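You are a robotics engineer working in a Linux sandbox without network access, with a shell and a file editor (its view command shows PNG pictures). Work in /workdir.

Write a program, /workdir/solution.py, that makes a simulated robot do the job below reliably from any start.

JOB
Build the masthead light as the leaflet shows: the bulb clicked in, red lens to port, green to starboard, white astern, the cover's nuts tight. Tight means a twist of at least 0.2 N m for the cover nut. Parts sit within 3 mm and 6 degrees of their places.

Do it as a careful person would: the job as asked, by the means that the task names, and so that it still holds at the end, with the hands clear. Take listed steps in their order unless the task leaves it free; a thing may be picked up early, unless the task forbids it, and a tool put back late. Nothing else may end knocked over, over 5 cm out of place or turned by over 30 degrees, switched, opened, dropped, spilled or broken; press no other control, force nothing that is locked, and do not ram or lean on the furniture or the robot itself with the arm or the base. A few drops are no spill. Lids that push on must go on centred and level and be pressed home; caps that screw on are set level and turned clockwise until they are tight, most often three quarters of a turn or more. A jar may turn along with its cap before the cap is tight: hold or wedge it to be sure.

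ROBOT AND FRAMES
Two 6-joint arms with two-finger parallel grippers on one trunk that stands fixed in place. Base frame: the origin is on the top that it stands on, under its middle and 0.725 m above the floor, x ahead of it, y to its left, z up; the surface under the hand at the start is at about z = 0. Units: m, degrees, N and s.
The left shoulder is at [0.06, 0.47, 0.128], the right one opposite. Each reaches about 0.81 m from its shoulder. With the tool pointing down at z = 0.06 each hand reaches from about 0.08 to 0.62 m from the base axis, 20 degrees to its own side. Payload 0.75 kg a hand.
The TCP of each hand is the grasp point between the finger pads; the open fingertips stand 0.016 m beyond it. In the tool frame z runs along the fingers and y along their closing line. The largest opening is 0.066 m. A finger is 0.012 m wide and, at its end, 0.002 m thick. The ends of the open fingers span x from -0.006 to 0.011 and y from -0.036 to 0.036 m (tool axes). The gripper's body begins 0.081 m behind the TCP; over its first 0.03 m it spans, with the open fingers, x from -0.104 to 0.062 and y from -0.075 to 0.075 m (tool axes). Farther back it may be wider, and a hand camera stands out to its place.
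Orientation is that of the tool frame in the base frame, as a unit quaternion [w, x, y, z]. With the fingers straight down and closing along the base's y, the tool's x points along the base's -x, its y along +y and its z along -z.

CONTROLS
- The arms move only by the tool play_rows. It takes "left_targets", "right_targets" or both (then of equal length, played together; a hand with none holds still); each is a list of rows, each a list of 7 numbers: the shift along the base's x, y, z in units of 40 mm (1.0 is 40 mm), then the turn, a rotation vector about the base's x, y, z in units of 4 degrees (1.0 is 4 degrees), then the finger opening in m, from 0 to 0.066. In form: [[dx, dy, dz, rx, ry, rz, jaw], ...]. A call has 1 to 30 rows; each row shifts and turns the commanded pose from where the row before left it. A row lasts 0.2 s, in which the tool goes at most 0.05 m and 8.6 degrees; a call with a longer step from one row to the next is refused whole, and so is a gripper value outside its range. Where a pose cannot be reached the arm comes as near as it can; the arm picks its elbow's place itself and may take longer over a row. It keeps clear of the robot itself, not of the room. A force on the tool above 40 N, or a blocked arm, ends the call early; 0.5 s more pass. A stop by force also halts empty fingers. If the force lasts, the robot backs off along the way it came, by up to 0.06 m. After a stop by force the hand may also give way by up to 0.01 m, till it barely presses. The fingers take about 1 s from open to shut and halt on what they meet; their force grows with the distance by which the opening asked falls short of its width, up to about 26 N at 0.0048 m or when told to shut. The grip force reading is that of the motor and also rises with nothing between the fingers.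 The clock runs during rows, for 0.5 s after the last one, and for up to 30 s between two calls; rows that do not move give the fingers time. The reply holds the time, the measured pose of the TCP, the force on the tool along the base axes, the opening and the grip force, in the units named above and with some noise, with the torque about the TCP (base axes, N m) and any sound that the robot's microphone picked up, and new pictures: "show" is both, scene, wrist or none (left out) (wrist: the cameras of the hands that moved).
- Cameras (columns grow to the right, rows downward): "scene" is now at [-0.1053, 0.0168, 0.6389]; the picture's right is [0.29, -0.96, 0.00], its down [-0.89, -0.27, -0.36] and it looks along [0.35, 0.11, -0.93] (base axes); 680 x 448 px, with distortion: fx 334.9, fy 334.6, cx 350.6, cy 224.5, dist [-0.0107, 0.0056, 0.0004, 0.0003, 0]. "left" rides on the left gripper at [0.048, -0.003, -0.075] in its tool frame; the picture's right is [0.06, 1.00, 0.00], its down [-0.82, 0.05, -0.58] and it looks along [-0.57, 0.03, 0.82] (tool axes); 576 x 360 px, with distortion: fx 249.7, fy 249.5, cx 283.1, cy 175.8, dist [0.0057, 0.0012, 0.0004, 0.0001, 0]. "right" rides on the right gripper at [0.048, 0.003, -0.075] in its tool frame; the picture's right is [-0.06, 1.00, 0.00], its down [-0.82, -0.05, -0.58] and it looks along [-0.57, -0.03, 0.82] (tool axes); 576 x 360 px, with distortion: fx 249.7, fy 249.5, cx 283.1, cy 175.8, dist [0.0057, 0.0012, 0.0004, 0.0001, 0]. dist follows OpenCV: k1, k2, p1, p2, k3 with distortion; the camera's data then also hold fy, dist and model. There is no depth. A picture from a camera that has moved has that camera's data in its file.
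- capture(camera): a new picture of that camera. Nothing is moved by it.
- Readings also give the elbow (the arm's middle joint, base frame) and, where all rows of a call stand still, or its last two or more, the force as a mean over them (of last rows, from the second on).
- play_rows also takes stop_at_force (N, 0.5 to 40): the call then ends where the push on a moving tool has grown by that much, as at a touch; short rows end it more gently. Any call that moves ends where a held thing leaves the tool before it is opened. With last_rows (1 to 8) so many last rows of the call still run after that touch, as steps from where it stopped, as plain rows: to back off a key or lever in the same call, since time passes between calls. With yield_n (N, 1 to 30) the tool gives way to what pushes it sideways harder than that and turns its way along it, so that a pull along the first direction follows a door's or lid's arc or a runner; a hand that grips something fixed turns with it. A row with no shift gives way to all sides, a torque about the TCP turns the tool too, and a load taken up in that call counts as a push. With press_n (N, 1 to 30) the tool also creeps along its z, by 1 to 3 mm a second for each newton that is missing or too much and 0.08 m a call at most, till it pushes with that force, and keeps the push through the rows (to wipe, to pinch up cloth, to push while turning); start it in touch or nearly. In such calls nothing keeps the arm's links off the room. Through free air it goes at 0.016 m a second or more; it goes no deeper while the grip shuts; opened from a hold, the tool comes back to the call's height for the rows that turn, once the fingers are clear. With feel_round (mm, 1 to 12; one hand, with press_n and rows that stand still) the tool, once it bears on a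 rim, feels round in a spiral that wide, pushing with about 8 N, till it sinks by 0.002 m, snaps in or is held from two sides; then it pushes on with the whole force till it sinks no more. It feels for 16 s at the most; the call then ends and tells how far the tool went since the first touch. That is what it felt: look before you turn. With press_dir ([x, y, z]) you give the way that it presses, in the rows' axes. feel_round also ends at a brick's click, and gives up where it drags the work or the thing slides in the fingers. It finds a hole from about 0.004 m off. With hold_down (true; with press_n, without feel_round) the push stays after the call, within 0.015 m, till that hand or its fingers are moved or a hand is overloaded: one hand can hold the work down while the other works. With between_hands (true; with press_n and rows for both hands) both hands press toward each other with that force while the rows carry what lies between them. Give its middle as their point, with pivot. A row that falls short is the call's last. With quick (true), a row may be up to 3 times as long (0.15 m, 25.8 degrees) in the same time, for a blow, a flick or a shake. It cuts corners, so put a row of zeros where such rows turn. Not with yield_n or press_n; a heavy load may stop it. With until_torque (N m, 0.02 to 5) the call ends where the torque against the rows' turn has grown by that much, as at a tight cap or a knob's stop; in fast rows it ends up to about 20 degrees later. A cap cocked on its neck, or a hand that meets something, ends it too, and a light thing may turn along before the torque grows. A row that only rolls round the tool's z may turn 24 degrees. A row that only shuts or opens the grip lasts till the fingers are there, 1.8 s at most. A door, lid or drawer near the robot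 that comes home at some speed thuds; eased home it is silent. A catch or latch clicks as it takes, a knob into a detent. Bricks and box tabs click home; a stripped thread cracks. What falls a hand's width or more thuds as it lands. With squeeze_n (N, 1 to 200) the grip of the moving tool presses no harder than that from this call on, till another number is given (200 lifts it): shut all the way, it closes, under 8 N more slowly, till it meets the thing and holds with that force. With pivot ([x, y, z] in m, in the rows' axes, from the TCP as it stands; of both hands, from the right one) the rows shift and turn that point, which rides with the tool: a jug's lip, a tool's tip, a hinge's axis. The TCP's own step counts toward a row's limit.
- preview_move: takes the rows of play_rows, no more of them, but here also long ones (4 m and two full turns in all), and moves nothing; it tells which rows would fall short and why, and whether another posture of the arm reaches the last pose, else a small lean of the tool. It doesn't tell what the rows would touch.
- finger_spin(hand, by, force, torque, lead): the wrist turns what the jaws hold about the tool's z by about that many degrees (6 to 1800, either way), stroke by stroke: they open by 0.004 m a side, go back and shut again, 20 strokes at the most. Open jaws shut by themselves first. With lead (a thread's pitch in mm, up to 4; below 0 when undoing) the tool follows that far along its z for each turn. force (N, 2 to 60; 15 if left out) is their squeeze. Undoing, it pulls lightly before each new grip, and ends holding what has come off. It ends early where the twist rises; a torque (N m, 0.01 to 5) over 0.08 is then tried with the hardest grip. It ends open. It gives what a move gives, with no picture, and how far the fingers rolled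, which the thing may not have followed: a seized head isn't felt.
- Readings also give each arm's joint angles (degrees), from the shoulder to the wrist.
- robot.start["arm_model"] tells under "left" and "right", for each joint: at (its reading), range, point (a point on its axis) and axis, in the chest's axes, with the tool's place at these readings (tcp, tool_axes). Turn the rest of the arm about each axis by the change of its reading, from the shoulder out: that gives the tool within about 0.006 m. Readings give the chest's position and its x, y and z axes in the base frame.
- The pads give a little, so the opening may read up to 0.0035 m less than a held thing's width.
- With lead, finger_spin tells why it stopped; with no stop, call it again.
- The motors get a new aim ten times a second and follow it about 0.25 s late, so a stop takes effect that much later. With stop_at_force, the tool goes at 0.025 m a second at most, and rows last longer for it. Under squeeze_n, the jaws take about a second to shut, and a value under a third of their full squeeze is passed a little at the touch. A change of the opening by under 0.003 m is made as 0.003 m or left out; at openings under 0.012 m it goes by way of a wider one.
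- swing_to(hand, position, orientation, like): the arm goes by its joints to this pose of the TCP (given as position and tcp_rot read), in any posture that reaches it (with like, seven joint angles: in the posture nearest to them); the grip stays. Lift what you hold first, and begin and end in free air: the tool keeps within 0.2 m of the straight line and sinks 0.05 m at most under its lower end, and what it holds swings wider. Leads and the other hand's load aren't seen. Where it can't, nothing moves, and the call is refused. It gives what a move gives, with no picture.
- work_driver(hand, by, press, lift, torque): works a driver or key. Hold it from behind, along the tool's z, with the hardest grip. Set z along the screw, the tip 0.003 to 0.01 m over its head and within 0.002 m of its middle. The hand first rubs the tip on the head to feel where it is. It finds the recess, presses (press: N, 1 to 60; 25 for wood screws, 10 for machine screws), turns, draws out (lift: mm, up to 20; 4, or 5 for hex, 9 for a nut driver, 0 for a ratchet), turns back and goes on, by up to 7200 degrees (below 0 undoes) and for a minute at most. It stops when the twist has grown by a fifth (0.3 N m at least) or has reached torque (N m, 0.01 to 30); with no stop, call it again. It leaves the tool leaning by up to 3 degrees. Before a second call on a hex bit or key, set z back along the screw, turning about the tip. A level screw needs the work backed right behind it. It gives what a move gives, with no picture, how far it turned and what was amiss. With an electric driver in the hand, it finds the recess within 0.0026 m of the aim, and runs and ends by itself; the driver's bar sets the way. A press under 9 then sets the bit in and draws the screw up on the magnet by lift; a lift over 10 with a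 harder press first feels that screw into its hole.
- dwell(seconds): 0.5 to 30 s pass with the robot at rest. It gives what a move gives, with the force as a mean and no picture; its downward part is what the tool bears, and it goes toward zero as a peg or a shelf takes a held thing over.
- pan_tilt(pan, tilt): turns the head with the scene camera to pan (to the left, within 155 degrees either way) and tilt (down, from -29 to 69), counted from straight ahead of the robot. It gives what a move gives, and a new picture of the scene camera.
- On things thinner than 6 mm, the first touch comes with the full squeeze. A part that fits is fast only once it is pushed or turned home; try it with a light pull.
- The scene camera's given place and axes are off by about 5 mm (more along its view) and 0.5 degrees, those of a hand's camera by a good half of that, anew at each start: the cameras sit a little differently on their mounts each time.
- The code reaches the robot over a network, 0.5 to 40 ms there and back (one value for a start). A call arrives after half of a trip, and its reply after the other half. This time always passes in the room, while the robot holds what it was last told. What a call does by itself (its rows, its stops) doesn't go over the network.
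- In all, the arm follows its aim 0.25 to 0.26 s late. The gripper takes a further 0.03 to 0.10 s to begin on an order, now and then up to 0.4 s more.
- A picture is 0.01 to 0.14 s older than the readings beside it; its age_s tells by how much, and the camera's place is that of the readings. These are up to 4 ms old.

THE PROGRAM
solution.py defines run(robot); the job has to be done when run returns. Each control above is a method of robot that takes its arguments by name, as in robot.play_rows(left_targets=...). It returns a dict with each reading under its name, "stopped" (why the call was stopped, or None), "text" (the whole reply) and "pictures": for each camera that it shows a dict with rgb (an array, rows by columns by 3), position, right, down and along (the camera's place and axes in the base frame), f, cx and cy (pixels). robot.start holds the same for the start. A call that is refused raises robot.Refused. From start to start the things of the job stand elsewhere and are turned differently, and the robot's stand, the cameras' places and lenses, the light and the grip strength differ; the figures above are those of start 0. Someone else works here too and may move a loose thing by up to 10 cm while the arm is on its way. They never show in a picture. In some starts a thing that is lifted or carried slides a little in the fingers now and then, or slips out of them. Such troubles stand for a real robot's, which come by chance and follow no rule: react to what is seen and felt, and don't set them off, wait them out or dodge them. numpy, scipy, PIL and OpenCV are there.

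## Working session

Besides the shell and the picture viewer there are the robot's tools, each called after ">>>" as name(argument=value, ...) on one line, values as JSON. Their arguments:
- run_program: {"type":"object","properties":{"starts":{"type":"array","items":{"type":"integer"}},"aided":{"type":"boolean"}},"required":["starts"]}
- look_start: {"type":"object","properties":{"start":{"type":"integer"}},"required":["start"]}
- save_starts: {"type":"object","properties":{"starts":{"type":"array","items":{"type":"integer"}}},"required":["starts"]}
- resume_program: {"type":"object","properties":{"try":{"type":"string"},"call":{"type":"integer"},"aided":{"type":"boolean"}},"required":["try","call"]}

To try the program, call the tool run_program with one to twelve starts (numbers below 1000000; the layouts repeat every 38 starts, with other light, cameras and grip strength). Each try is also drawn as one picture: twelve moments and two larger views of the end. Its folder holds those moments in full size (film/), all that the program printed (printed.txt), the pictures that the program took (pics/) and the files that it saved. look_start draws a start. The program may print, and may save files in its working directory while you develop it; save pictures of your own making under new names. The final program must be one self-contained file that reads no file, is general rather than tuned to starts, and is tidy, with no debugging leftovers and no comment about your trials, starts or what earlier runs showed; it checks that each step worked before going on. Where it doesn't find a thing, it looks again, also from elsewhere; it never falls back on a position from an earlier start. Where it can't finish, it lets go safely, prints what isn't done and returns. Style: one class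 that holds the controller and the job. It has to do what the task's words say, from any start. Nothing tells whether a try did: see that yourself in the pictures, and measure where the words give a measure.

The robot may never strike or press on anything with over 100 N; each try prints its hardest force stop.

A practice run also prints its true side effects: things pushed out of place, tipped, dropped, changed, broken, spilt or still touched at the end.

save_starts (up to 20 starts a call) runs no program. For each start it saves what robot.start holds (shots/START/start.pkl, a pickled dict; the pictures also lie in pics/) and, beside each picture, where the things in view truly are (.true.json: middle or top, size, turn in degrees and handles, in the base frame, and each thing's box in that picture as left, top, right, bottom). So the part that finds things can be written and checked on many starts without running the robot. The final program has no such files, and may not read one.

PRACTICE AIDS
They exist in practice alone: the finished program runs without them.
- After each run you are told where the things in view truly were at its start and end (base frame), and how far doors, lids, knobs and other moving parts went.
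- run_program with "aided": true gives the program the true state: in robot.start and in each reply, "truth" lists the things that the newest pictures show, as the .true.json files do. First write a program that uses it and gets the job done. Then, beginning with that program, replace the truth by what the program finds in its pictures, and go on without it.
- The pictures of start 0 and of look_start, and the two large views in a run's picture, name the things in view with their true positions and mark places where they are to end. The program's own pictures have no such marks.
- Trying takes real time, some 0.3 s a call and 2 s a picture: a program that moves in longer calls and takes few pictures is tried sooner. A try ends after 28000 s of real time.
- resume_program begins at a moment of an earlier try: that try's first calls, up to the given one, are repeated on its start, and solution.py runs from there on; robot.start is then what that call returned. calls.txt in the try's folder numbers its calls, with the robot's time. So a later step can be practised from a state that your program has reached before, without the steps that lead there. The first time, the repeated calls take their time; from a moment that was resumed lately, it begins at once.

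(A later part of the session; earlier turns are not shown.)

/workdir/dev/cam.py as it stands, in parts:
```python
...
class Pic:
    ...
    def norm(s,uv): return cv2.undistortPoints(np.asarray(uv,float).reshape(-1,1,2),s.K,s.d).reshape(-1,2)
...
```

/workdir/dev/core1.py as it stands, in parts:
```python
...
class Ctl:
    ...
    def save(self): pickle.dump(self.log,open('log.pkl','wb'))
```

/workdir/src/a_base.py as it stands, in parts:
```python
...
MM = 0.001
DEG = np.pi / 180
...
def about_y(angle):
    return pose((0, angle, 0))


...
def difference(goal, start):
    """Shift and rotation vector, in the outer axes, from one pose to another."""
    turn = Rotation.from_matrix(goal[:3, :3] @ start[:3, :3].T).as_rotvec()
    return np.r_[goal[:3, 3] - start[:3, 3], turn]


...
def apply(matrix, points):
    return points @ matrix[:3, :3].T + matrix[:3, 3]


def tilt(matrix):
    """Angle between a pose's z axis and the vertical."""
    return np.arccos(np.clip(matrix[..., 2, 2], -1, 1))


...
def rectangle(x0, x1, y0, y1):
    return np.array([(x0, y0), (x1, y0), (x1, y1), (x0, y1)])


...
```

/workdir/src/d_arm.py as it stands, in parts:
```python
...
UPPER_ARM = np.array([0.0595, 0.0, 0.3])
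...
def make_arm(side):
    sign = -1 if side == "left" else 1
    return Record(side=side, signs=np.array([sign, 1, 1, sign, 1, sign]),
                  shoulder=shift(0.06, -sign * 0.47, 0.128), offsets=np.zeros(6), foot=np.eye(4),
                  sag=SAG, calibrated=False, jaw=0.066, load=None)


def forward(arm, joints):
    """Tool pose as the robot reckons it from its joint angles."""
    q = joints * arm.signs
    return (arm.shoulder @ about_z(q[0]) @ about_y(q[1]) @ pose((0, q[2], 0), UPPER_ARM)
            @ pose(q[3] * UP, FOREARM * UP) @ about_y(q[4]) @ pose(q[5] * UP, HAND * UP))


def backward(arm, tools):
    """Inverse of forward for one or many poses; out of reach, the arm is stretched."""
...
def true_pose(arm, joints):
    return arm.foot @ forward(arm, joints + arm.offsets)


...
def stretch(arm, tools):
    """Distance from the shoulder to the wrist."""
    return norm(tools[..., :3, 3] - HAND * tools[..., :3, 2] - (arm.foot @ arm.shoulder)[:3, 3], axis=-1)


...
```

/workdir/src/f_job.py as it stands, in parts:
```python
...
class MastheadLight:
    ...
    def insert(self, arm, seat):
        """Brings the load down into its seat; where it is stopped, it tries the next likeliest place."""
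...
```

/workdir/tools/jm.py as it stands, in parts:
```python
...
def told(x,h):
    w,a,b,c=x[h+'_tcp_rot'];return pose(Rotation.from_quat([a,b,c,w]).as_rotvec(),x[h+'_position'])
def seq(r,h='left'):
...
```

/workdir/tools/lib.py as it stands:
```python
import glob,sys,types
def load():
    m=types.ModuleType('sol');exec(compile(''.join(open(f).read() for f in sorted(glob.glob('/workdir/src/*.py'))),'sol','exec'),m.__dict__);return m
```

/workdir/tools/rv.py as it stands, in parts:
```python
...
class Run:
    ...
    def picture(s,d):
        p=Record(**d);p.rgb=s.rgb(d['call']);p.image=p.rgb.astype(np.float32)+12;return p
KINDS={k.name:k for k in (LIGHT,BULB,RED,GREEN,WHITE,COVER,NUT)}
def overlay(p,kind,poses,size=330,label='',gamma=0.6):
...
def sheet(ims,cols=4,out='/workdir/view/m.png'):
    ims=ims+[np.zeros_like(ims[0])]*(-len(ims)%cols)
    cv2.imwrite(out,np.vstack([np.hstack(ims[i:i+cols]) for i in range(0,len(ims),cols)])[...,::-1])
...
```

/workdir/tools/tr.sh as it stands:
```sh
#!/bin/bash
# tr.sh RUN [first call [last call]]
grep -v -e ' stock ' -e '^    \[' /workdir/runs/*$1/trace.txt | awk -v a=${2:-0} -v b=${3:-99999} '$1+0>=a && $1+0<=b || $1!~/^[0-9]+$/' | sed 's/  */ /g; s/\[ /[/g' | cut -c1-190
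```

>>> run_program(starts=[1,4,10,11,12,13,15,16], aided=true)

```text
start 1: the program ran to its end; ended at 891 s after 762 calls; force stops 0; side effects: ml cover is still touched; picture: runs/019_start1/film.png
truly, at the start (base frame, m): red lens middle [0.238, 0.504, 0.025], turned 73.0 degrees; green lens middle [0.477, 0.24, 0.025], turned 87.0 degrees; white lens middle [0.349, 0.253, 0.025], turned -180.0 degrees; light cover middle [0.45, -0.134, 0.01], turned 20.0 degrees; led bulb middle [0.452, 0.286, 0.022], turned 39.0 degrees; cover nut middle [0.219, 0.124, 0.012], turned -40.0 degrees; cover nut middle [0.179, -0.078, 0.012], turned 145.0 degrees; cover nut middle [0.192, 0.075, 0.012], turned -88.0 degrees; liner cup middle [0.298, -0.42, 0.033], turned -90.0 degrees; bulb block middle [0.428, 0.42, 0.007], turned -90.0 degrees; catch pot middle [0.378, -0.58, 0.043], turned -90.0 degrees; leaflet middle [0.645, -0.62, 0.133], turned -90.0 degrees; rim seal middle [0.298, -0.78, 0.007], turned -90.0 degrees
truly, at the end (base frame, m): green lens middle [0.401, 0.062, 0.083], turned -42.0 degrees; white lens middle [0.346, 0.099, 0.075], turned -180.0 degrees; light cover middle [0.378, 0.099, 0.12], turned -90.0 degrees; cover nut middle [0.219, 0.124, 0.012], turned -40.0 degrees; cover nut middle [0.179, -0.078, 0.012], turned 145.0 degrees; cover nut middle [0.192, 0.075, 0.012], turned -88.0 degrees; liner cup middle [0.298, -0.42, 0.033], turned -90.0 degrees; leaflet middle [0.647, 0.14, 0.133], turned -90.0 degrees; catch pot middle [0.378, -0.58, 0.043], turned -90.0 degrees; bulb block middle [0.428, 0.42, 0.007], turned -90.0 degrees; rim seal middle [0.298, -0.78, 0.007], turned -90.0 degrees; leaflet middle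 [0.645, -0.62, 0.133], turned -90.0 degrees; pot lid middle [0.463, -0.78, 0.017], turned -90.0 degrees
cover: the cover does not go in
cover: the cover has slid in the fingers
cover: the cover has slid in the fingers
KeyError('enough')

start 4: the program ran to its end; ended at 1069 s after 689 calls; force stops 0; side effects: none; picture: runs/019_start4/film.png
truly, at the start (base frame, m): red lens middle [0.232, 0.237, 0.025], turned -75.0 degrees; green lens middle [0.329, 0.234, 0.025], turned 56.0 degrees; white lens middle [0.202, 0.104, 0.025], turned -81.0 degrees; light cover middle [0.158, -0.127, 0.01], turned 92.0 degrees; led bulb middle [0.404, 0.194, 0.022], turned -88.0 degrees; cover nut middle [0.197, 0.184, 0.012], turned 68.0 degrees; cover nut middle [0.191, 0.009, 0.012], turned 37.0 degrees; cover nut middle [0.307, -0.154, 0.012], turned 123.0 degrees; liner cup middle [0.248, -0.47, 0.033], turned -90.0 degrees; bulb block middle [0.378, 0.37, 0.007], turned -90.0 degrees; catch pot middle [0.328, -0.63, 0.043], turned -90.0 degrees; leaflet middle [0.595, -0.67, 0.133], turned -90.0 degrees; leaflet middle [0.577, 0.076, 0.133], turned -86.0 degrees
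truly, at the end (base frame, m): red lens middle [0.348, 0.079, 0.075], turned 55.0 degrees; white lens middle [0.296, 0.049, 0.075], turned -179.0 degrees; light cover middle [0.328, 0.05, 0.11], turned -91.0 degrees; cover nut middle [0.312, 0.011, 0.118], turned -43.0 degrees; cover nut middle [0.371, 0.05, 0.118], turned -110.0 degrees; cover nut middle [0.312, 0.089, 0.118], turned 76.0 degrees; liner cup middle [0.248, -0.47, 0.033], turned -90.0 degrees; bulb block middle [0.378, 0.37, 0.007], turned -90.0 degrees; catch pot middle [0.328, -0.63, 0.043], turned -90.0 degrees; leaflet middle [0.595, -0.67, 0.133], turned -90.0 degrees
green lens: the green lens is beside its seat
cover: the cover is not where it was seen
The masthead light is built.

start 10: the program ran to its end; ended at 345 s after 204 calls; force stops 0; side effects: none; picture: runs/019_start10/film.png
truly, at the start (base frame, m): red lens middle [0.146, 0.04, 0.025], turned -172.0 degrees; green lens middle [0.284, 0.352, 0.025], turned -115.0 degrees; white lens middle [0.311, 0.229, 0.025], turned -110.0 degrees; light cover middle [0.129, -0.169, 0.01], turned 4.0 degrees; led bulb middle [0.411, 0.187, 0.022], turned -154.0 degrees; cover nut middle [0.332, -0.145, 0.012], turned -105.0 degrees; cover nut middle [0.357, -0.082, 0.012], turned 99.0 degrees; cover nut middle [0.417, -0.218, 0.012], turned -137.0 degrees; bulb block middle [0.378, 0.37, 0.007], turned -90.0 degrees; leaflet middle [0.573, 0.126, 0.133], turned -90.0 degrees
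truly, at the end (base frame, m): red lens middle [0.146, 0.04, 0.025], turned -172.0 degrees; green lens middle [0.284, 0.352, 0.025], turned -115.0 degrees; white lens middle [0.311, 0.229, 0.025], turned -110.0 degrees; light cover middle [0.129, -0.169, 0.01], turned 4.0 degrees; led bulb middle [0.411, 0.187, 0.022], turned -154.0 degrees; cover nut middle [0.332, -0.145, 0.012], turned -105.0 degrees; cover nut middle [0.357, -0.082, 0.012], turned 99.0 degrees; cover nut middle [0.417, -0.218, 0.012], turned -137.0 degrees; leaflet middle [0.573, 0.126, 0.133], turned -90.0 degrees; bulb block middle [0.378, 0.37, 0.007], turned -90.0 degrees; liner cup middle [0.248, -0.47, 0.033], turned -90.0 degrees; catch pot middle [0.328, -0.63, 0.043], turned -90.0 degrees; leaflet middle [0.595, -0.67, 0.133], turned -90.0 degrees
bulb: the bulb is not where it was seen
bulb: the bulb is not where it was seen
bulb: the bulb is not where it was seen
KeyError('enough')

start 11: the program ran to its end; ended at 1019 s after 669 calls; force stops 0; side effects: none; picture: runs/019_start11/film.png
truly, at the start (base frame, m): red lens middle [0.185, 0.261, 0.025], turned 170.0 degrees; green lens middle [0.516, 0.329, 0.025], turned -80.0 degrees; white lens middle [0.206, 0.377, 0.025], turned -145.0 degrees; light cover middle [0.322, -0.224, 0.01], turned -35.0 degrees; led bulb middle [0.187, 0.133, 0.022], turned -117.0 degrees; cover nut middle [0.137, -0.012, 0.012], turned 0.0 degrees; cover nut middle [0.411, -0.08, 0.012], turned 100.0 degrees; cover nut middle [0.225, -0.011, 0.012], turned 149.0 degrees; liner cup middle [0.248, -0.47, 0.033], turned -90.0 degrees; catch pot middle [0.328, -0.63, 0.043], turned -90.0 degrees; bulb block middle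 [0.378, 0.37, 0.007], turned -90.0 degrees; leaflet middle [0.595, -0.67, 0.133], turned -90.0 degrees
truly, at the end (base frame, m): white lens middle [0.295, 0.05, 0.075], turned -180.0 degrees; light cover middle [0.328, 0.05, 0.11], turned -90.0 degrees; cover nut middle [0.37, 0.05, 0.118], turned -92.0 degrees; cover nut middle [0.312, 0.089, 0.118], turned 0.0 degrees; cover nut middle [0.312, 0.011, 0.118], turned -5.0 degrees; liner cup middle [0.248, -0.47, 0.033], turned -90.0 degrees; bulb block middle [0.378, 0.37, 0.007], turned -90.0 degrees; catch pot middle [0.328, -0.63, 0.043], turned -90.0 degrees; leaflet middle [0.595, -0.67, 0.133], turned -90.0 degrees
The masthead light is built.

start 12: the program ran to its end; ended at 697 s after 472 calls; force stops 0; side effects: none; picture: runs/019_start12/film.png
truly, at the start (base frame, m): red lens middle [0.202, 0.263, 0.025], turned -178.0 degrees; green lens middle [0.074, 0.188, 0.025], turned 68.0 degrees; white lens middle [0.156, 0.359, 0.025], turned -49.0 degrees; light cover middle [0.326, -0.122, 0.01], turned -125.0 degrees; led bulb middle [0.34, 0.227, 0.022], turned 64.0 degrees; cover nut middle [0.194, -0.084, 0.012], turned 55.0 degrees; cover nut middle [0.01, -0.108, 0.012], turned -46.0 degrees; cover nut middle [0.163, -0.161, 0.012], turned -171.0 degrees; liner cup middle [0.198, -0.42, 0.033], turned -90.0 degrees; catch pot middle [0.278, -0.58, 0.043], turned -90.0 degrees; bulb block middle [0.328, 0.42, 0.007], turned -90.0 degrees; leaflet middle [0.545, -0.62, 0.133], turned -90.0 degrees; leaflet middle [0.54, 0.114, 0.133], turned -88.0 degrees; pot lid middle [0.363, -0.78, 0.017], turned -90.0 degrees
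truly, at the end (base frame, m): white lens middle [0.247, 0.1, 0.075], turned 180.0 degrees; light cover middle [0.279, 0.1, 0.11], turned -90.0 degrees; cover nut middle [0.321, 0.1, 0.118], turned -25.0 degrees; cover nut middle [0.01, -0.108, 0.012], turned -46.0 degrees; cover nut middle [0.163, -0.161, 0.012], turned -171.0 degrees; liner cup middle [0.198, -0.42, 0.033], turned -90.0 degrees; catch pot middle [0.278, -0.58, 0.043], turned -90.0 degrees; leaflet middle [0.545, -0.62, 0.133], turned -90.0 degrees; pot lid middle [0.363, -0.78, 0.017], turned -90.0 degrees; rim seal middle [0.198, -0.78, 0.007], turned -90.0 degrees
nut: stopped in row 3 (left hand): the force on the tool changed by as much as was asked; the commanded pose now lies on the row's line, as far along as the tool got
nut: something is in the left hand's way
nut: stopped in row 4 (left hand): the force on the tool changed by as much as was asked; the commanded pose now lies on the row's line, as far along as the tool got
KeyError('enough')

start 13: the program ran to its end; ended at 973 s after 646 calls; force stops 0; side effects: none; picture: runs/019_start13/film.png
truly, at the start (base frame, m): red lens middle [0.402, 0.243, 0.025], turned 128.0 degrees; green lens middle [0.322, 0.527, 0.025], turned -119.0 degrees; white lens middle [0.199, 0.148, 0.025], turned 68.0 degrees; light cover middle [0.345, -0.179, 0.01], turned 138.0 degrees; led bulb middle [0.18, 0.283, 0.022], turned -46.0 degrees; cover nut middle [0.366, -0.029, 0.012], turned -171.0 degrees; cover nut middle [0.283, -0.065, 0.012], turned 27.0 degrees; cover nut middle [0.23, -0.16, 0.012], turned -92.0 degrees; liner cup middle [0.248, -0.42, 0.033], turned -90.0 degrees; catch pot middle [0.328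, -0.58, 0.043], turned -90.0 degrees; bulb block middle [0.378, 0.42, 0.007], turned -90.0 degrees; leaflet middle [0.595, -0.62, 0.133], turned -90.0 degrees; rim seal middle [0.248, -0.78, 0.007], turned -90.0 degrees
truly, at the end (base frame, m): white lens middle [0.296, 0.098, 0.075], turned -180.0 degrees; light cover middle [0.327, 0.1, 0.11], turned -90.0 degrees; cover nut middle [0.312, 0.061, 0.118], turned 91.0 degrees; cover nut middle [0.37, 0.1, 0.118], turned -80.0 degrees; cover nut middle [0.312, 0.139, 0.118], turned -172.0 degrees; liner cup middle [0.248, -0.42, 0.033], turned -90.0 degrees; catch pot middle [0.328, -0.58, 0.043], turned -90.0 degrees; bulb block middle [0.378, 0.42, 0.007], turned -90.0 degrees; leaflet middle [0.595, -0.62, 0.133], turned -90.0 degrees; rim seal middle [0.248, -0.78, 0.007], turned -90.0 degrees; pot lid middle [0.413, -0.78, 0.017], turned -90.0 degrees
white lens: the white lens cannot be gripped where it is
The masthead light is built.

start 15: the program ran to its end; ended at 1230 s after 815 calls; force stops 0; side effects: none; picture: runs/019_start15/film.png
truly, at the start (base frame, m): red lens middle [0.224, 0.294, 0.025], turned -147.0 degrees; green lens middle [0.23, 0.408, 0.025], turned 141.0 degrees; white lens middle [0.469, 0.344, 0.025], turned 96.0 degrees; light cover middle [0.166, 0.027, 0.01], turned 125.0 degrees; led bulb middle [0.188, 0.188, 0.022], turned -116.0 degrees; cover nut middle [0.332, -0.124, 0.012], turned 20.0 degrees; cover nut middle [0.385, -0.09, 0.012], turned 24.0 degrees; cover nut middle [0.169, -0.136, 0.012], turned -45.0 degrees; liner cup middle [0.248, -0.47, 0.033], turned -90.0 degrees; catch pot middle [0.328, -0.63, 0.043], turned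 -90.0 degrees; bulb block middle [0.378, 0.37, 0.007], turned -90.0 degrees; leaflet middle [0.595, -0.67, 0.133], turned -90.0 degrees
truly, at the end (base frame, m): white lens middle [0.296, 0.05, 0.075], turned 180.0 degrees; light cover middle [0.329, 0.049, 0.11], turned -90.0 degrees; cover nut middle [0.312, 0.011, 0.118], turned -64.0 degrees; cover nut middle [0.312, 0.089, 0.118], turned -52.0 degrees; cover nut middle [0.371, 0.05, 0.118], turned -157.0 degrees; liner cup middle [0.248, -0.47, 0.033], turned -90.0 degrees; bulb block middle [0.378, 0.37, 0.007], turned -90.0 degrees; catch pot middle [0.328, -0.63, 0.043], turned -90.0 degrees; leaflet middle [0.595, -0.67, 0.133], turned -90.0 degrees
green lens: the green lens has slid in the fingers
The masthead light is built.

start 16: the program ran to its end; ended at 1034 s after 698 calls; force stops 0; side effects: none; picture: runs/019_start16/film.png
truly, at the start (base frame, m): red lens middle [0.179, 0.03, 0.025], turned -179.0 degrees; green lens middle [0.349, 0.313, 0.025], turned -133.0 degrees; white lens middle [0.171, 0.158, 0.025], turned -72.0 degrees; light cover middle [0.364, -0.081, 0.01], turned -157.0 degrees; led bulb middle [0.267, 0.342, 0.022], turned -25.0 degrees; cover nut middle [0.129, -0.042, 0.012], turned 66.0 degrees; cover nut middle [0.201, -0.117, 0.012], turned -73.0 degrees; cover nut middle [0.407, -0.275, 0.012], turned 99.0 degrees; bulb block middle [0.378, 0.42, 0.007], turned -90.0 degrees; liner cup middle [0.248, -0.42, 0.033], turned -90.0 degrees; catch pot middle [0.328, -0.58, 0.043], turned -90.0 degrees; leaflet middle [0.565, 0.114, 0.133], turned -92.0 degrees; leaflet middle [0.595, -0.62, 0.133], turned -90.0 degrees; rim seal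 middle [0.248, -0.78, 0.007], turned -90.0 degrees
truly, at the end (base frame, m): white lens middle [0.296, 0.1, 0.075], turned -179.0 degrees; light cover middle [0.329, 0.1, 0.11], turned -90.0 degrees; cover nut middle [0.371, 0.1, 0.118], turned 8.0 degrees; cover nut middle [0.312, 0.061, 0.118], turned -156.0 degrees; cover nut middle [0.312, 0.139, 0.118], turned 78.0 degrees; liner cup middle [0.248, -0.42, 0.033], turned -90.0 degrees; catch pot middle [0.328, -0.58, 0.043], turned -90.0 degrees; bulb block middle [0.378, 0.42, 0.007], turned -90.0 degrees; leaflet middle [0.595, -0.62, 0.133], turned -90.0 degrees; rim seal middle [0.248, -0.78, 0.007], turned -90.0 degrees; pot lid middle [0.413, -0.78, 0.017], turned -90.0 degrees
The masthead light is built.
```

```bash
cd /workdir; echo S1; tools/tr.sh 019_start1 130 230 | grep -v -e ' lower ' -e ' settle ' | cut -c1-150 | head -20; echo S4; tools/tr.sh 019_start4 | grep -B7 -m1 MISHAP | cut -c1-150; echo S10;  tools/tr.sh 019_start10 | grep -v settle | cut -c1-150 | head -14; echo S15; tools/tr.sh 019_start15 | grep -v -e ' lower ' | grep -B7 -m1 MISHAP | cut -c1-150; echo S13; tools/tr.sh 019_start13 | grep -B5 -m1 MISHAP | cut -c1-150; echo S12; tools/tr.sh 019_start12 | grep -B5 -m1 MISHAP | cut -c1-150
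```

```text
S1
 132 181 seated support 0.69 [-0.16 -0.48 0. 0. 0. -1.43] T [398, 129, 75] y55.0 t0 foot 0.05
 137 187 leg green lens left cost 0.33 grasp (486.2 245.6 44.0 y170.0 t180.0) stop None
 141 195 inspect green lens score 0.82 support 0.72 rest 0 (479.0 243.0 0.0 y86.7 t0.0) T [477, 240, 25] y87.0 t0 foot 0.0
 144 198 inspect green lens score 0.83 support 0.69 rest 0 (478.9 243.0 0.0 y86.6 t0.0) T [477, 240, 25] y87.0 t0 foot 0.0
 148 205 grip 0.0032 [-0.88 -0.22 -0.09 0.05 -0.29 -0.06]
 153 214 load support 0.54 0.77 [0.18 1.23 2.6 -0.49 1.05 1.66] (406.1 57.1 137.5 y-58.3 t1.2) T [400, 67, 165] y-59.0 t0 foot 0.14
 158 218 load support 0.77 0.80 [0.01 0.03 -0. -0. -0. -0.01] (404.5 57.8 122.9 y-56.6 t0.2) T [399, 68, 150] y-58.0 t1 foot 0.125
 168 230 entry [0. 0.] T [398, 72, 89] y-57.0 t1 foot 0.063
 171 233 bears [1.56 0.4 9.34] want 2.0 [-4.5, 6.6, 0.2] T [398, 72, 87] y-57.0 t2 foot 0.061
 173 234 load support 0.60 0.87 [0.03 0.5 -0.12 -0.84 0.27 0.06] (403.0 60.8 64.4 y-56.7 t1.4) T [398, 72, 92] y-57.0 t2 foot 0.065
 183 244 entry [-0.3 0. ] T [398, 72, 87] y-57.0 t2 foot 0.061
 189 250 bears [1.53 0.15 -2.1 ] want -7.0 [0.0, 3.2, 5.5] T [398, 71, 76] y-57.0 t2 foot 0.05
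 190 250 load support 0.69 0.76 [-0.14 -0.14 -0.01 -0.01 -0.01 -0.43] (402.0 61.4 48.6 y-56.0 t1.0) T [398, 71, 76] y-57.0 t2 foot 0.05
 190 250 before release [0.37 0.18 -2.1 -0.98 0.06 0.73]
 196 257 seated support 0.28 [-4.6 -1.57 0. 0. 0. 1.33] T [394, 70, 83] y-38.0 t0 foot 0.058
 201 266 leg white lens left cost 0.12 grasp (340.0 247.8 44.0 y90.0 t180.0) stop None
 205 274 inspect white lens score 0.73 support 0.62 rest 0 (339.5 249.4 0.0 y-179.5 t0.0) T [349, 253, 25] y-180.0 t0 foot 0.0
 208 277 inspect white lens score 0.73 support 0.63 rest 0 (339.3 249.6 0.0 y-179.4 t0.0) T [349, 253, 25] y-180.0 t0 foot 0.0
 212 283 grip 0.0032 [-0.58 -0.1 -0.58 0.33 -0.21 0.2 ]
 217 288 load support 0.64 0.75 [0.96 0.38 -0. 0. 0.01 -0.87] (330.1 97.5 145.0 y-179.8 t0.5) T [338, 101, 170] y-178.0 t1 foot 0.145
S4
 167 236 lower [1. 0.08 5.88 -0.04 0.66 0.19] want 2.0 [-3.5, 6.3, 0.2] 
 168 237 lower [1.28 0.08 2.98 0.11 0.95 0.04] want -1.0 [-4.1, 6.6, 0.8] 
 169 238 lower [1.26 -0.51 -1.53 -0. 0.91 0.02] want -4.0 [7.4, -8.8, 1.7] 
 170 239 lower [1.06 -0.21 -2.52 0.08 1.06 0.27] want -7.0 [-4.6, 8.1, 1.3] 
 170 239 bears [1.06 -0.21 -2.52] want -7.0 [-4.6, 8.1, 1.3] T [348, 21, 76] y-57.0 t2 foot 0.05
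 171 239 load support 0.69 0.84 [-1.61 0.43 2.61 -0.52 -0.97 -1.26] (345.9 16.2 44.9 y-54.5 t1.6) T [348, 21, 76] y-57.0 t2 foot 0.05
 171 239 before release [0.63 -1.62 -5.1 -1.78 0.16 1.56]
 171 239 MISHAP the green lens is beside its seat []
S10
 47 61 cal left [192 193 114 111 200 176 130 78 57 180 130 226 689] median 0.51 
 47 61 cal left [555 597 417 380 609 587 526 303 227 542 440 692 2095] median 0.49 
 47 61 light 0.9675709939213576 (329.9 56.2 0.0 y-0.1 t0.0)
 51 85 leg bulb left cost 0.00 grasp (414.0 194.0 40.0 y140.0 t180.0) stop None
 55 94 inspect bulb score 0.30 support 0.61 rest 0 (413.4 193.1 0.0 y0.0 t0.0) T [411, 187, 22] y-154.0 t0 foot 0.0
 55 94 MISHAP the bulb is not where it was seen []
 125 196 cal right [299 365 169 217 142 200 256 170 131 89 298 393 729] median 0.44 
 125 196 cal right [1019 1163 656 831 605 748 1001 726 532 392 954 1290 2455] median 0.35 
 137 222 leg bulb left cost 7.12 grasp (435.1 223.7 19.3 y56.0 t180.0) stop (208.0 200.0 10.3 y180.0 t90.0)
 143 237 inspect bulb score 0.75 support 0.76 rest 0 (411.9 192.7 0.0 y0.0 t0.0) T [411, 187, 22] y-154.0 t0 foot 0.0
 143 237 leg bulb left cost 0.00 grasp (411.9 192.7 40.0 y140.0 t180.0) stop None
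 149 246 inspect bulb score 0.32 support 0.72 rest 0 (412.5 192.7 0.0 y0.0 t0.0) T [411, 187, 22] y-154.0 t0 foot 0.0
 149 246 MISHAP the bulb is not where it was seen []
 192 321 leg bulb left cost 7.12 grasp (435.1 223.7 19.3 y56.0 t180.0) stop (208.0 200.0 10.3 y180.0 t90.0)
S15
 186 267 load support 0.65 0.85 [-3.41 -0.26 6.73 0.09 0.71 2.59] (356.9 11.3 135.4 y-58.9 t2.2) T [350, 16, 163] y-60.0 t2 foot 0.137
 188 270 settle [3.0, 1.7] [-0.14 -0.51 1.66 0.21 -0.49 -0.02] sag [-0.16 -0.11 0.92]
 189 270 load support 0.88 0.90 [0.09 0.11 -0. -0. -0. -0.19] (358.1 14.8 120.9 y-56.1 t0.4) T [352, 19, 148] y-57.0 t1 foot 0.123
 199 282 settle [2.8, 1.6, 1.3, 1.4, 1.2, 1.2, 1.3, 1.3, 1.3] [1.73 0.74 0.16 -0.62 0.62 0.3 ] sag [0.02 0.39 0.37]
 199 282 entry [0. 0.] T [348, 22, 88] y-58.0 t1 foot 0.063
 205 288 bears [-0.99 -1.25 -2.39] want -7.0 [2.0, -3.5, 6.2] T [349, 21, 75] y-57.0 t1 foot 0.05
 206 288 load support 0.74 0.90 [-2.08 0.71 1.52 -0.84 -1.73 -0.82] (353.6 16.0 46.1 y-55.3 t1.2) T [349, 21, 75] y-57.0 t1 foot 0.05
 206 288 MISHAP the green lens has slid in the fingers []
S13
 186 255 inspect white lens score 0.63 support 0.59 rest 0 (191.0 163.8 0.0 y86.7 t0.0) T [199, 148, 25] y68.0 t0 foot 0.0
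 186 255 leg white lens left cost 0.13 grasp (188.8 163.9 44.0 y-3.3 t180.0) stop None
 192 262 inspect white lens score 0.67 support 0.51 rest 0 (204.2 161.0 0.0 y67.8 t0.0) T [199, 148, 25] y68.0 t0 foot 0.0
 192 262 leg white lens left cost 0.15 grasp (202.2 161.8 44.0 y-22.2 t180.0) stop None
 198 268 inspect white lens score 0.57 support 0.57 rest 0 (190.5 163.8 0.0 y87.0 t0.0) T [199, 148, 25] y68.0 t0 foot 0.0
 198 268 MISHAP the white lens cannot be gripped where it is []
S12
 431 634 leg nut left cost 0.84 grasp (4.0 -106.0 23.0 y100.0 t180.0) stop None
 436 643 inspect nut score 0.81 support 0.87 rest 0 (5.9 -106.8 0.0 y0.0 t0.0) T [10, -108, 12] y-46.0 t0 foot 0.0
 437 645 settle [2.1] [0.69 0.06 1.96 -0.16 -0.06 0.13] sag [0.03 0.22 0.23]
 438 645 inspect nut score 0.93 support 0.86 rest 0 (5.7 -105.9 0.0 y0.0 t0.0) T [10, -108, 12] y-46.0 t0 foot 0.0
 439 647 STOPPED stopped in row 3 (left hand): the force on the tool changed by as much as was asked; the commanded pose now lies on the row's line, a
 439 647 MISHAP stopped in row 3 (left hand): the force on the tool changed by as much as was asked; the commanded pose now lies on the row's line, as
```

```bash
cd /workdir && cat > tools/seq.py <<'E'
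"""seq.py RUN first last name"""
import sys;sys.path.insert(0,'/workdir/tools')
from rv import *
from jm import told
r=Run(sys.argv[1])
for i in range(int(sys.argv[2]),int(sys.argv[3])+1):
    n,kw,x=r.log[i-1]
    if n=='capture': continue
    side='left' if 'left_targets' in kw or kw.get('hand')=='left' else 'right'
    a=Record(**[a for a in r.arms if a['side']==side][0]);T=true_pose(a,backward(a,told(x,side)))
    t=[t for t in x['truth'] if sys.argv[4] in t['name']];t=t and min(t,key=lambda t:norm(t['centre']-T[:3,3]))
    print(i,n[:5],len(kw.get(side+'_targets',[])),(T[:3,3]/MM).round(1),'lean %.1f str %.3f'%(180-tilt(T)/DEG,stretch(a,T)),x[side+'_grip_width'],x[side+'_ft_force'],t and (t['centre'],t['yaw'],t['tilt']),x.get('heard',''))
E
python tools/seq.py 019_start1 188 197 green; python tools/slides.py 019_start{1,4,11,12,13,15,16} | sed 's/  */ /g' | awk '{ if (($NF+0>0 || 1)) print }' | python -c "
import sys,re
for l in sys.stdin:
    v=[float(x) for x in re.search(r'\[(.*?)\]',l).group(1).split()]
    if abs(v[2])>1.8: print(l.rstrip())"
python - <<'E'
import sys;sys.path.insert(0,'tools')
from rv import *
ims=[]
for nm,calls in (('019_start13',(186,192,198)),('019_start10',(55,))):
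    r=Run(nm)
    for c in calls:
        for f in [f for f in r.fits if f['call']==c]:
            ims.append(overlay(r.picture(f['pictures'][-1]),KINDS[f['kind']],[f['where'],f['result'][0]],380,'%s %d %.2f'%(nm,c,f['result'][1]),1))
sheet(ims,4)
E
```

```text
188 play_ 2 [403.2  60.9  96. ] lean 2.4 str 0.563 0.0032 [3.9, -3.7, 4.4] ([0.398, 0.071, 0.077], -57.0, 2) 
189 play_ 2 [403.6  60.9  94.8] lean 2.4 str 0.563 0.0032 [0.0, 3.2, 5.5] ([0.398, 0.071, 0.076], -57.0, 2) 
191 play_ 2 [403.5  60.8  94.6] lean 2.4 str 0.563 0.0032 [13.0, -14.5, 4.6] ([0.398, 0.071, 0.076], -57.0, 2) 
192 play_ 3 [399.6  61.   93.1] lean 2.9 str 0.562 0.0152 [4.9, -6.7, 0.2] ([0.398, 0.072, 0.075], -56.0, 0) 
193 play_ 3 [395.4  62.3 108.4] lean 4.2 str 0.568 0.0156 [4.9, -3.4, -6.6] ([0.396, 0.071, 0.085], -55.0, 0) 
194 play_ 3 [390.8  62.7 156.7] lean 5.4 str 0.586 0.0152 [-10.3, 12.7, -4.1] ([0.393, 0.072, 0.083], -38.0, 3) 
195 play_ 3 [390.7  62.6 156.4] lean 5.4 str 0.586 0.0504 [2.1, -2.2, 3.2] ([0.394, 0.07, 0.083], -38.0, 0) 
197 play_ 3 [386.   61.5 176.1] lean 6.7 str 0.596 0.0504 [-10.6, 15.1, -5.1] ([0.394, 0.07, 0.083], -38.0, 0) 
019_start11 274 light cover change [ 1.48 2.67 -2.4 7. ] tool z 190->189 moved 357 lean 7 0.0227
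019_start13 456 cover nut change [ -1.33 0.55 -2.04 -11. ] tool z 192->187 moved 103 lean 0 0.0234
019_start15 183 green lens change [-8.76 11.83 -4.98 1. ] tool z 190->187 moved 413 lean 2 0.0031
```

View /workdir/view/m.png

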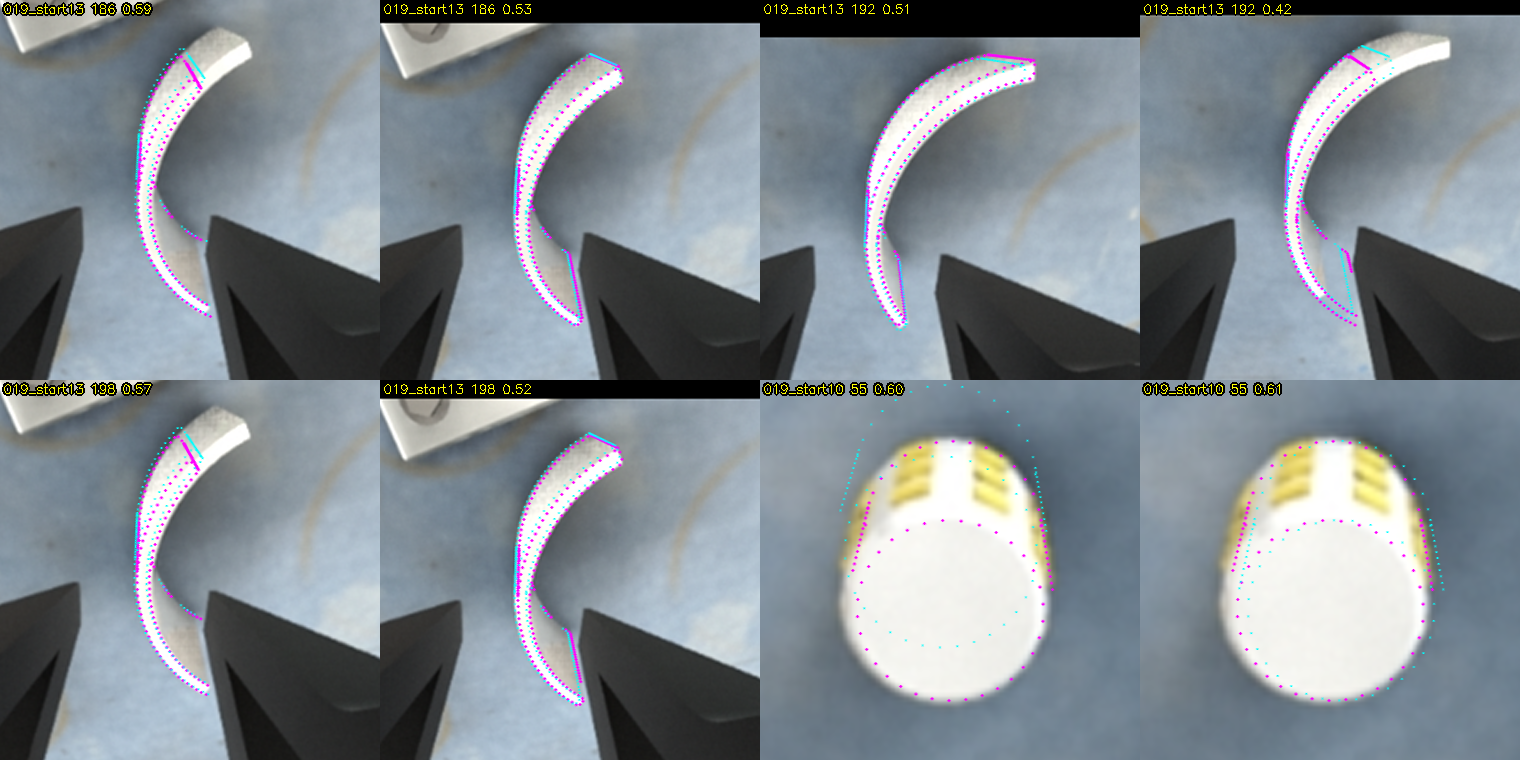

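```bash
cd /workdir && cat > tools/jt.py <<'E'
import sys;sys.path.insert(0,'/workdir/tools')
from rv import *
from jm import seq
def jac(a,q):
    T=forward(a,q);return np.array([difference(forward(a,q+s),T) for s in 1e-5*np.eye(6)]).T/1e-5
def data(nm,h='left'):
    r=Run(nm);a=make_arm(h);s=seq(r,h)
    for e in s:
        x=r.log[e.call-1][2];e.kind=r.log[e.call-1][0];e.tau=jac(a,e.q).T@np.r_[x[h+'_ft_force'],x[h+'_ft_torque']]
        e.l3=e.lever-apply(about_y(e.q[1]),UPPER_ARM)[0]
    return s
if __name__=='__main__':
    from PIL import Image,ImageDraw
    names=sys.argv[1:];W,H=250,250
    im=Image.new('RGB',(W*6,H*len(names)),'white');d=ImageDraw.Draw(im)
    for k,nm in enumerate(names):
        s=data(nm)
        for j in range(6):
            A=np.array([[e.tau[j],1,e.lever,e.l3] for e in s]);b=np.array([(e.c-e.q)[j] for e in s]);w=np.ones(len(b))
            for _ in range(10):
                p=np.linalg.lstsq(A*w[:,None],b*w,rcond=None)[0];res=b-A@p;w=1/np.sqrt(1+(res/(.1*DEG))**2)
            print(nm,j,'kp %.0f'%(1/p[0]),p[1:]/DEG,'mad %.3f'%(np.median(abs(res))/DEG),'tau p90 %.2f'%np.percentile(abs(A[:,0]),90))
            d.rectangle([j*W,k*H,j*W+W,k*H+H],outline='black');d.line([j*W,k*H+H/2,j*W+W,k*H+H/2],fill='gray');d.line([j*W+W/2,k*H,j*W+W/2,k*H+H],fill='gray')
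            sc=[60,20,25,200,120,600][j]
            for e in s:
                dq=(e.q-e.q0)[j]/DEG
                x=j*W+W/2+np.tanh(dq/1.5)*W*.48;y=k*H+H/2-np.clip(e.tau[j]*sc,-H/2,H/2)
                d.ellipse([x-1.2,y-1.2,x+1.2,y+1.2],fill='red' if e.lever>.42 else 'blue')
    im.save('/workdir/view/m.png')
E
python tools/jt.py 019_start1 019_start4 019_start16
```

```text
019_start1 0 kp -697 [ 0.4   0.42 -2.25] mad 0.067 tau p90 0.48
019_start1 1 kp -234 [ 1.06 -1.98 -4.  ] mad 0.438 tau p90 2.90
019_start1 2 kp -426 [ 0.38  0.34 -3.29] mad 0.224 tau p90 3.54
019_start1 3 kp -170 [ 0.08  0.17 -0.38] mad 0.094 tau p90 0.24
019_start1 4 kp 6019 [-0.18  0.03  0.66] mad 0.223 tau p90 2.16
019_start1 5 kp -14 [-0.22  0.3   0.24] mad 0.124 tau p90 0.06
019_start4 0 kp -1172 [ 0.18  0.17 -0.87] mad 0.062 tau p90 0.47
019_start4 1 kp -308 [ 1.34 -1.6  -5.27] mad 0.398 tau p90 2.15
019_start4 2 kp -740 [-0.11  0.1  -1.42] mad 0.207 tau p90 3.67
019_start4 3 kp -262 [-0.06  0.12  0.13] mad 0.079 tau p90 0.24
019_start4 4 kp 3053 [-0.32  0.15  1.03] mad 0.179 tau p90 2.61
019_start4 5 kp -25 [-0.17 -0.43  1.4 ] mad 0.160 tau p90 0.05
019_start16 0 kp -1034 [ 0.13  0.3  -1.07] mad 0.065 tau p90 0.43
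019_start16 1 kp -225 [ 0.92 -2.54 -2.65] mad 0.311 tau p90 2.05
019_start16 2 kp -1039 [-0.13  0.15 -1.08] mad 0.173 tau p90 3.11
019_start16 3 kp -269 [ 0.13 -0.16 -0.23] mad 0.079 tau p90 0.22
019_start16 4 kp -13572 [ 0.18 -0.74  0.51] mad 0.178 tau p90 2.00
019_start16 5 kp 65225 [-0.28 -0.51  1.62] mad 0.152 tau p90 0.05
```

View /workdir/view/m.png

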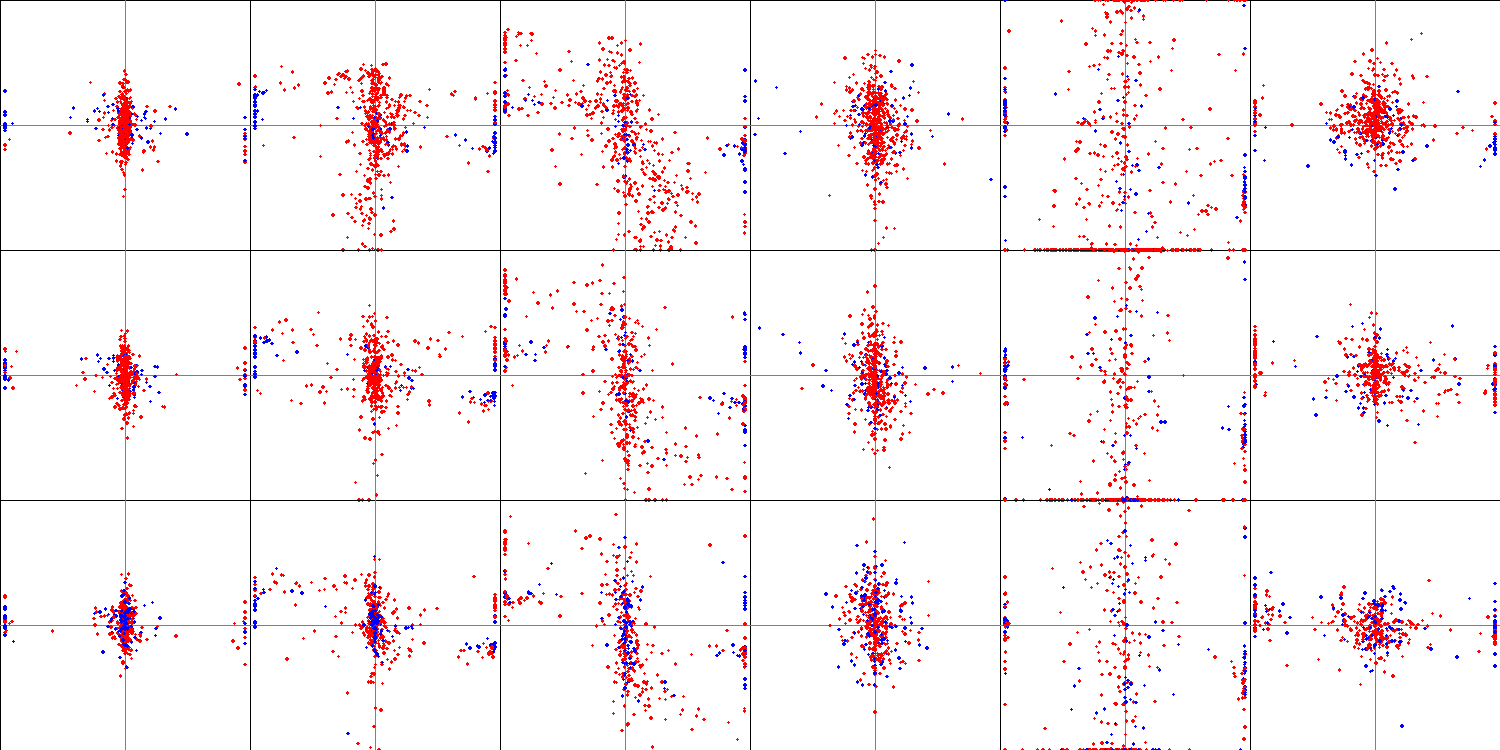

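```bash
cd /workdir && cat > /tmp/jt2.py <<'E'
import sys;sys.path.insert(0,'/workdir/tools')
from jt import *
for nm in ('019_start1','019_start4','019_start16'):
    s=data(nm)
    for mode in ('pinv','full','three','damp.1','damp.03'):
        A=[];b=[]
        for e0,e in zip(s,s[1:]):
            if e.call!=e0.call+1 or abs(e.q-e0.q).max()>2*DEG: continue
            J=jac(make_arm('left'),e.q)
            if mode=='pinv':M=np.linalg.pinv(J[:3].T)
            elif mode=='full':M=inv(J.T)[:3]
            elif mode=='three':M=np.c_[inv(J[:3,:3].T),np.zeros((3,3))]
            else: M=(inv(J@J.T+float(mode[4:])**2*np.eye(6))@J)[:3]
            A.append(-M*((e.c-e.q)-(e0.c-e0.q)));b.append(np.array(e.f)-e0.f)
        A=np.vstack(A);b=np.concatenate(b);w=np.ones(len(b))
        for _ in range(10):
            p=np.linalg.lstsq(A*w[:,None],b*w,rcond=None)[0];res=b-A@p;w=1/np.sqrt(1+(res/1.5)**2)
        print(nm,mode,p.round(),'mad',np.median(abs(res).reshape(-1,3),0),np.median(abs(b).reshape(-1,3),0))
s=data('019_start1')
for e in s:
    if 158<e.call<196: print(e.call,((e.q-e.q0)/DEG)[[0,1,2,4]],((e.c-e.q)/DEG)[[0,1,2,4]],e.f)
E
python /tmp/jt2.py
```

```text
019_start1 pinv [-11. 167. 363.  47. 156.   0.] mad [2.67 3.29 2.28] [3.3 4.2 2.4]
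019_start1 full [ 15.  98.  99. 228. -41. -49.] mad [2.47 3.12 2.2 ] [3.3 4.2 2.4]
019_start1 three [-16. 114. 119.   0.   0.   0.] mad [2.59 3.21 2.42] [3.3 4.2 2.4]
019_start1 damp.1 [ 23. 156. 164.  77.  23. -58.] mad [2.51 3.05 2.02] [3.3 4.2 2.4]
019_start1 damp.03 [ 16. 105. 104. 227. -35. -49.] mad [2.46 3.16 2.19] [3.3 4.2 2.4]
019_start4 pinv [ 89. 109. 496.  65. 292.   0.] mad [2.47 3.57 2.26] [2.7 4.  2.3]
019_start4 full [   84.   139.    45. -2231.    -8.    -7.] mad [2.48 3.61 1.97] [2.7 4.  2.3]
019_start4 three [ 80. 105.  12.   0.   0.   0.] mad [2.31 3.62 2.3 ] [2.7 4.  2.3]
019_start4 damp.1 [   80.   181.   119. -1516.    10.   -16.] mad [2.63 3.64 2.09] [2.7 4.  2.3]
019_start4 damp.03 [   85.   148.    49. -2010.    -4.   -10.] mad [2.47 3.7  1.97] [2.7 4.  2.3]
019_start16 pinv [129. 125. 417. 118. 202.   0.] mad [1.62 2.89 1.67] [2.1 3.2 2.3]
019_start16 full [ 36. 120.  65. 170. -25. -13.] mad [1.74 2.96 1.87] [2.1 3.2 2.3]
019_start16 three [ 56. 103.  72.   0.   0.   0.] mad [1.8  3.05 1.92] [2.1 3.2 2.3]
019_start16 damp.1 [  34.  148.   93. 1216.   10.   -9.] mad [1.71 2.81 1.74] [2.1 3.2 2.3]
019_start16 damp.03 [ 37. 124.  67. 192. -21. -13.] mad [1.76 3.   1.84] [2.1 3.2 2.3]
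159 [ -0.26  -2.5   16.22 -13.64] [-0.05 -2.52  0.63 -0.73] [10.7, -14.2, 1.6]
160 [-0.05 -0.1   0.62 -0.59] [ 0.09 -1.58 -0.46  0.57] [4.6, -4.4, -2.1]
161 [-0.08  0.05 -0.13  0.17] [ 0.14 -2.61 -0.05  0.24] [9.9, -12.2, -3.6]
162 [ 0.02 -0.15  0.19 -0.19] [ 0.08 -2.49 -0.32  0.54] [7.6, -7.6, -6.0]
163 [ 0.01 -0.02 -0.03  0.06] [ 0.08 -2.58 -0.16  0.42] [6.8, -9.0, -6.4]
164 [ 0.02  0.02 -0.14  0.13] [ 0.07 -2.62 -0.04  0.35] [7.0, -7.9, -4.8]
165 [-0.06 -0.08  0.08 -0.06] [ 0.14 -1.73 -0.21  0.53] [8.3, -9.1, -0.4]
166 [ 0.01  0.01 -0.04  0.02] [ 0.1  -1.79 -0.12  0.5 ] [4.5, -3.4, -3.5]
167 [ 0.   -0.   -0.02  0.02] [ 0.1  -1.78 -0.13  0.55] [9.6, -9.8, -1.2]
168 [-0.03 -0.05  0.07 -0.02] [ 0.13 -1.74 -0.21  0.62] [7.7, -9.8, -1.4]
169 [-0.16  0.01  0.13 -0.21] [ 0.26 -0.73 -0.27  0.49] [-2.9, 3.5, -1.5]
170 [-0.11  0.12 -0.15  0.11] [ 0.21 -0.6   0.01  0.17] [-6.8, 9.7, -1.4]
171 [-0.11  0.23 -0.23  0.23] [ 0.21 -0.48  0.09  0.05] [-4.5, 6.6, 0.2]
172 [-0.11 -0.04 -0.76  0.78] [ 0.22 -2.36 -0.29  0.42] [1.6, -3.1, -6.5]
174 [ 0.32  0.14 -0.72  0.74] [ 0.58 -0.71  0.    0.27] [-6.0, 8.2, -2.3]
175 [ 0.    0.39 -0.48  0.45] [ 0.35 -0.66  0.62  0.03] [-1.0, 2.1, 1.8]
176 [ 0.   -0.09  0.58 -0.5 ] [ 0.35 -0.3   0.22  0.47] [5.3, -5.3, 5.2]
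177 [ 0.    0.    0.03 -0.04] [ 0.35 -0.36  0.19  0.51] [4.3, -4.0, 3.7]
178 [-0.16  0.24 -0.3   0.23] [ 0.51 -0.56  0.51  0.3 ] [-3.8, 5.7, -0.8]
179 [-0.05 -0.06  0.13 -0.14] [ 0.46 -1.19  0.6   0.32] [3.8, -2.5, -0.3]
180 [ 0.    0.    0.02 -0.02] [ 0.42 -1.23  0.74  0.25] [7.7, -6.0, 0.4]
181 [-0.01 -0.    0.23 -0.33] [ 0.43 -1.23  0.58  0.57] [13.4, -13.5, 3.1]
182 [-0.04  0.04 -0.08  0.08] [ 0.47 -1.27  0.45  0.75] [11.2, -11.2, 1.7]
183 [ 0.24 -0.13  0.46 -0.32] [ 0.79 -1.11 -0.06  1.2 ] [15.7, -17.4, 3.7]
184 [-0.07 -0.02  0.58 -0.58] [ 0.51 -0.34 -0.18  1.3 ] [12.3, -13.7, 5.4]
185 [-0.06  0.15 -0.1  -0.01] [ 0.5  -0.44  0.5   0.43] [2.4, -1.6, 2.4]
186 [ 0.02  0.01  0.44 -0.45] [ 0.42 -0.09 -0.04  0.87] [6.5, -6.3, 4.5]
187 [ 0.01  0.07  0.15 -0.23] [ 0.43 -0.13  0.24  0.65] [4.5, -4.6, 4.1]
188 [-0.02  0.17  0.22 -0.23] [ 0.46 -0.08  0.18  0.65] [3.9, -3.7, 4.4]
189 [-0.02  0.2  -0.12  0.03] [ 0.46 -0.08  0.52  0.11] [0.0, 3.2, 5.5]
191 [-0.   -0.09  0.19 -0.21] [ 0.44 -1.16  0.2   0.63] [13.0, -14.5, 4.6]
192 [ 0.28 -0.03  0.36  0.34] [ 0.17 -1.13 -0.15  0.28] [4.9, -6.7, 0.2]
193 [ 0.22  0.1  -3.04  4.38] [ 0.28 -2.43 -0.39  0.17] [4.9, -3.4, -6.6]
194 [  0.33   1.17 -11.29  11.41] [ 0.26 -0.79 -0.05 -0.19] [-10.3, 12.7, -4.1]
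195 [ 0.01  0.01  0.03 -0.05] [ 0.25 -0.81 -0.08 -0.15] [2.1, -2.2, 3.2]
```

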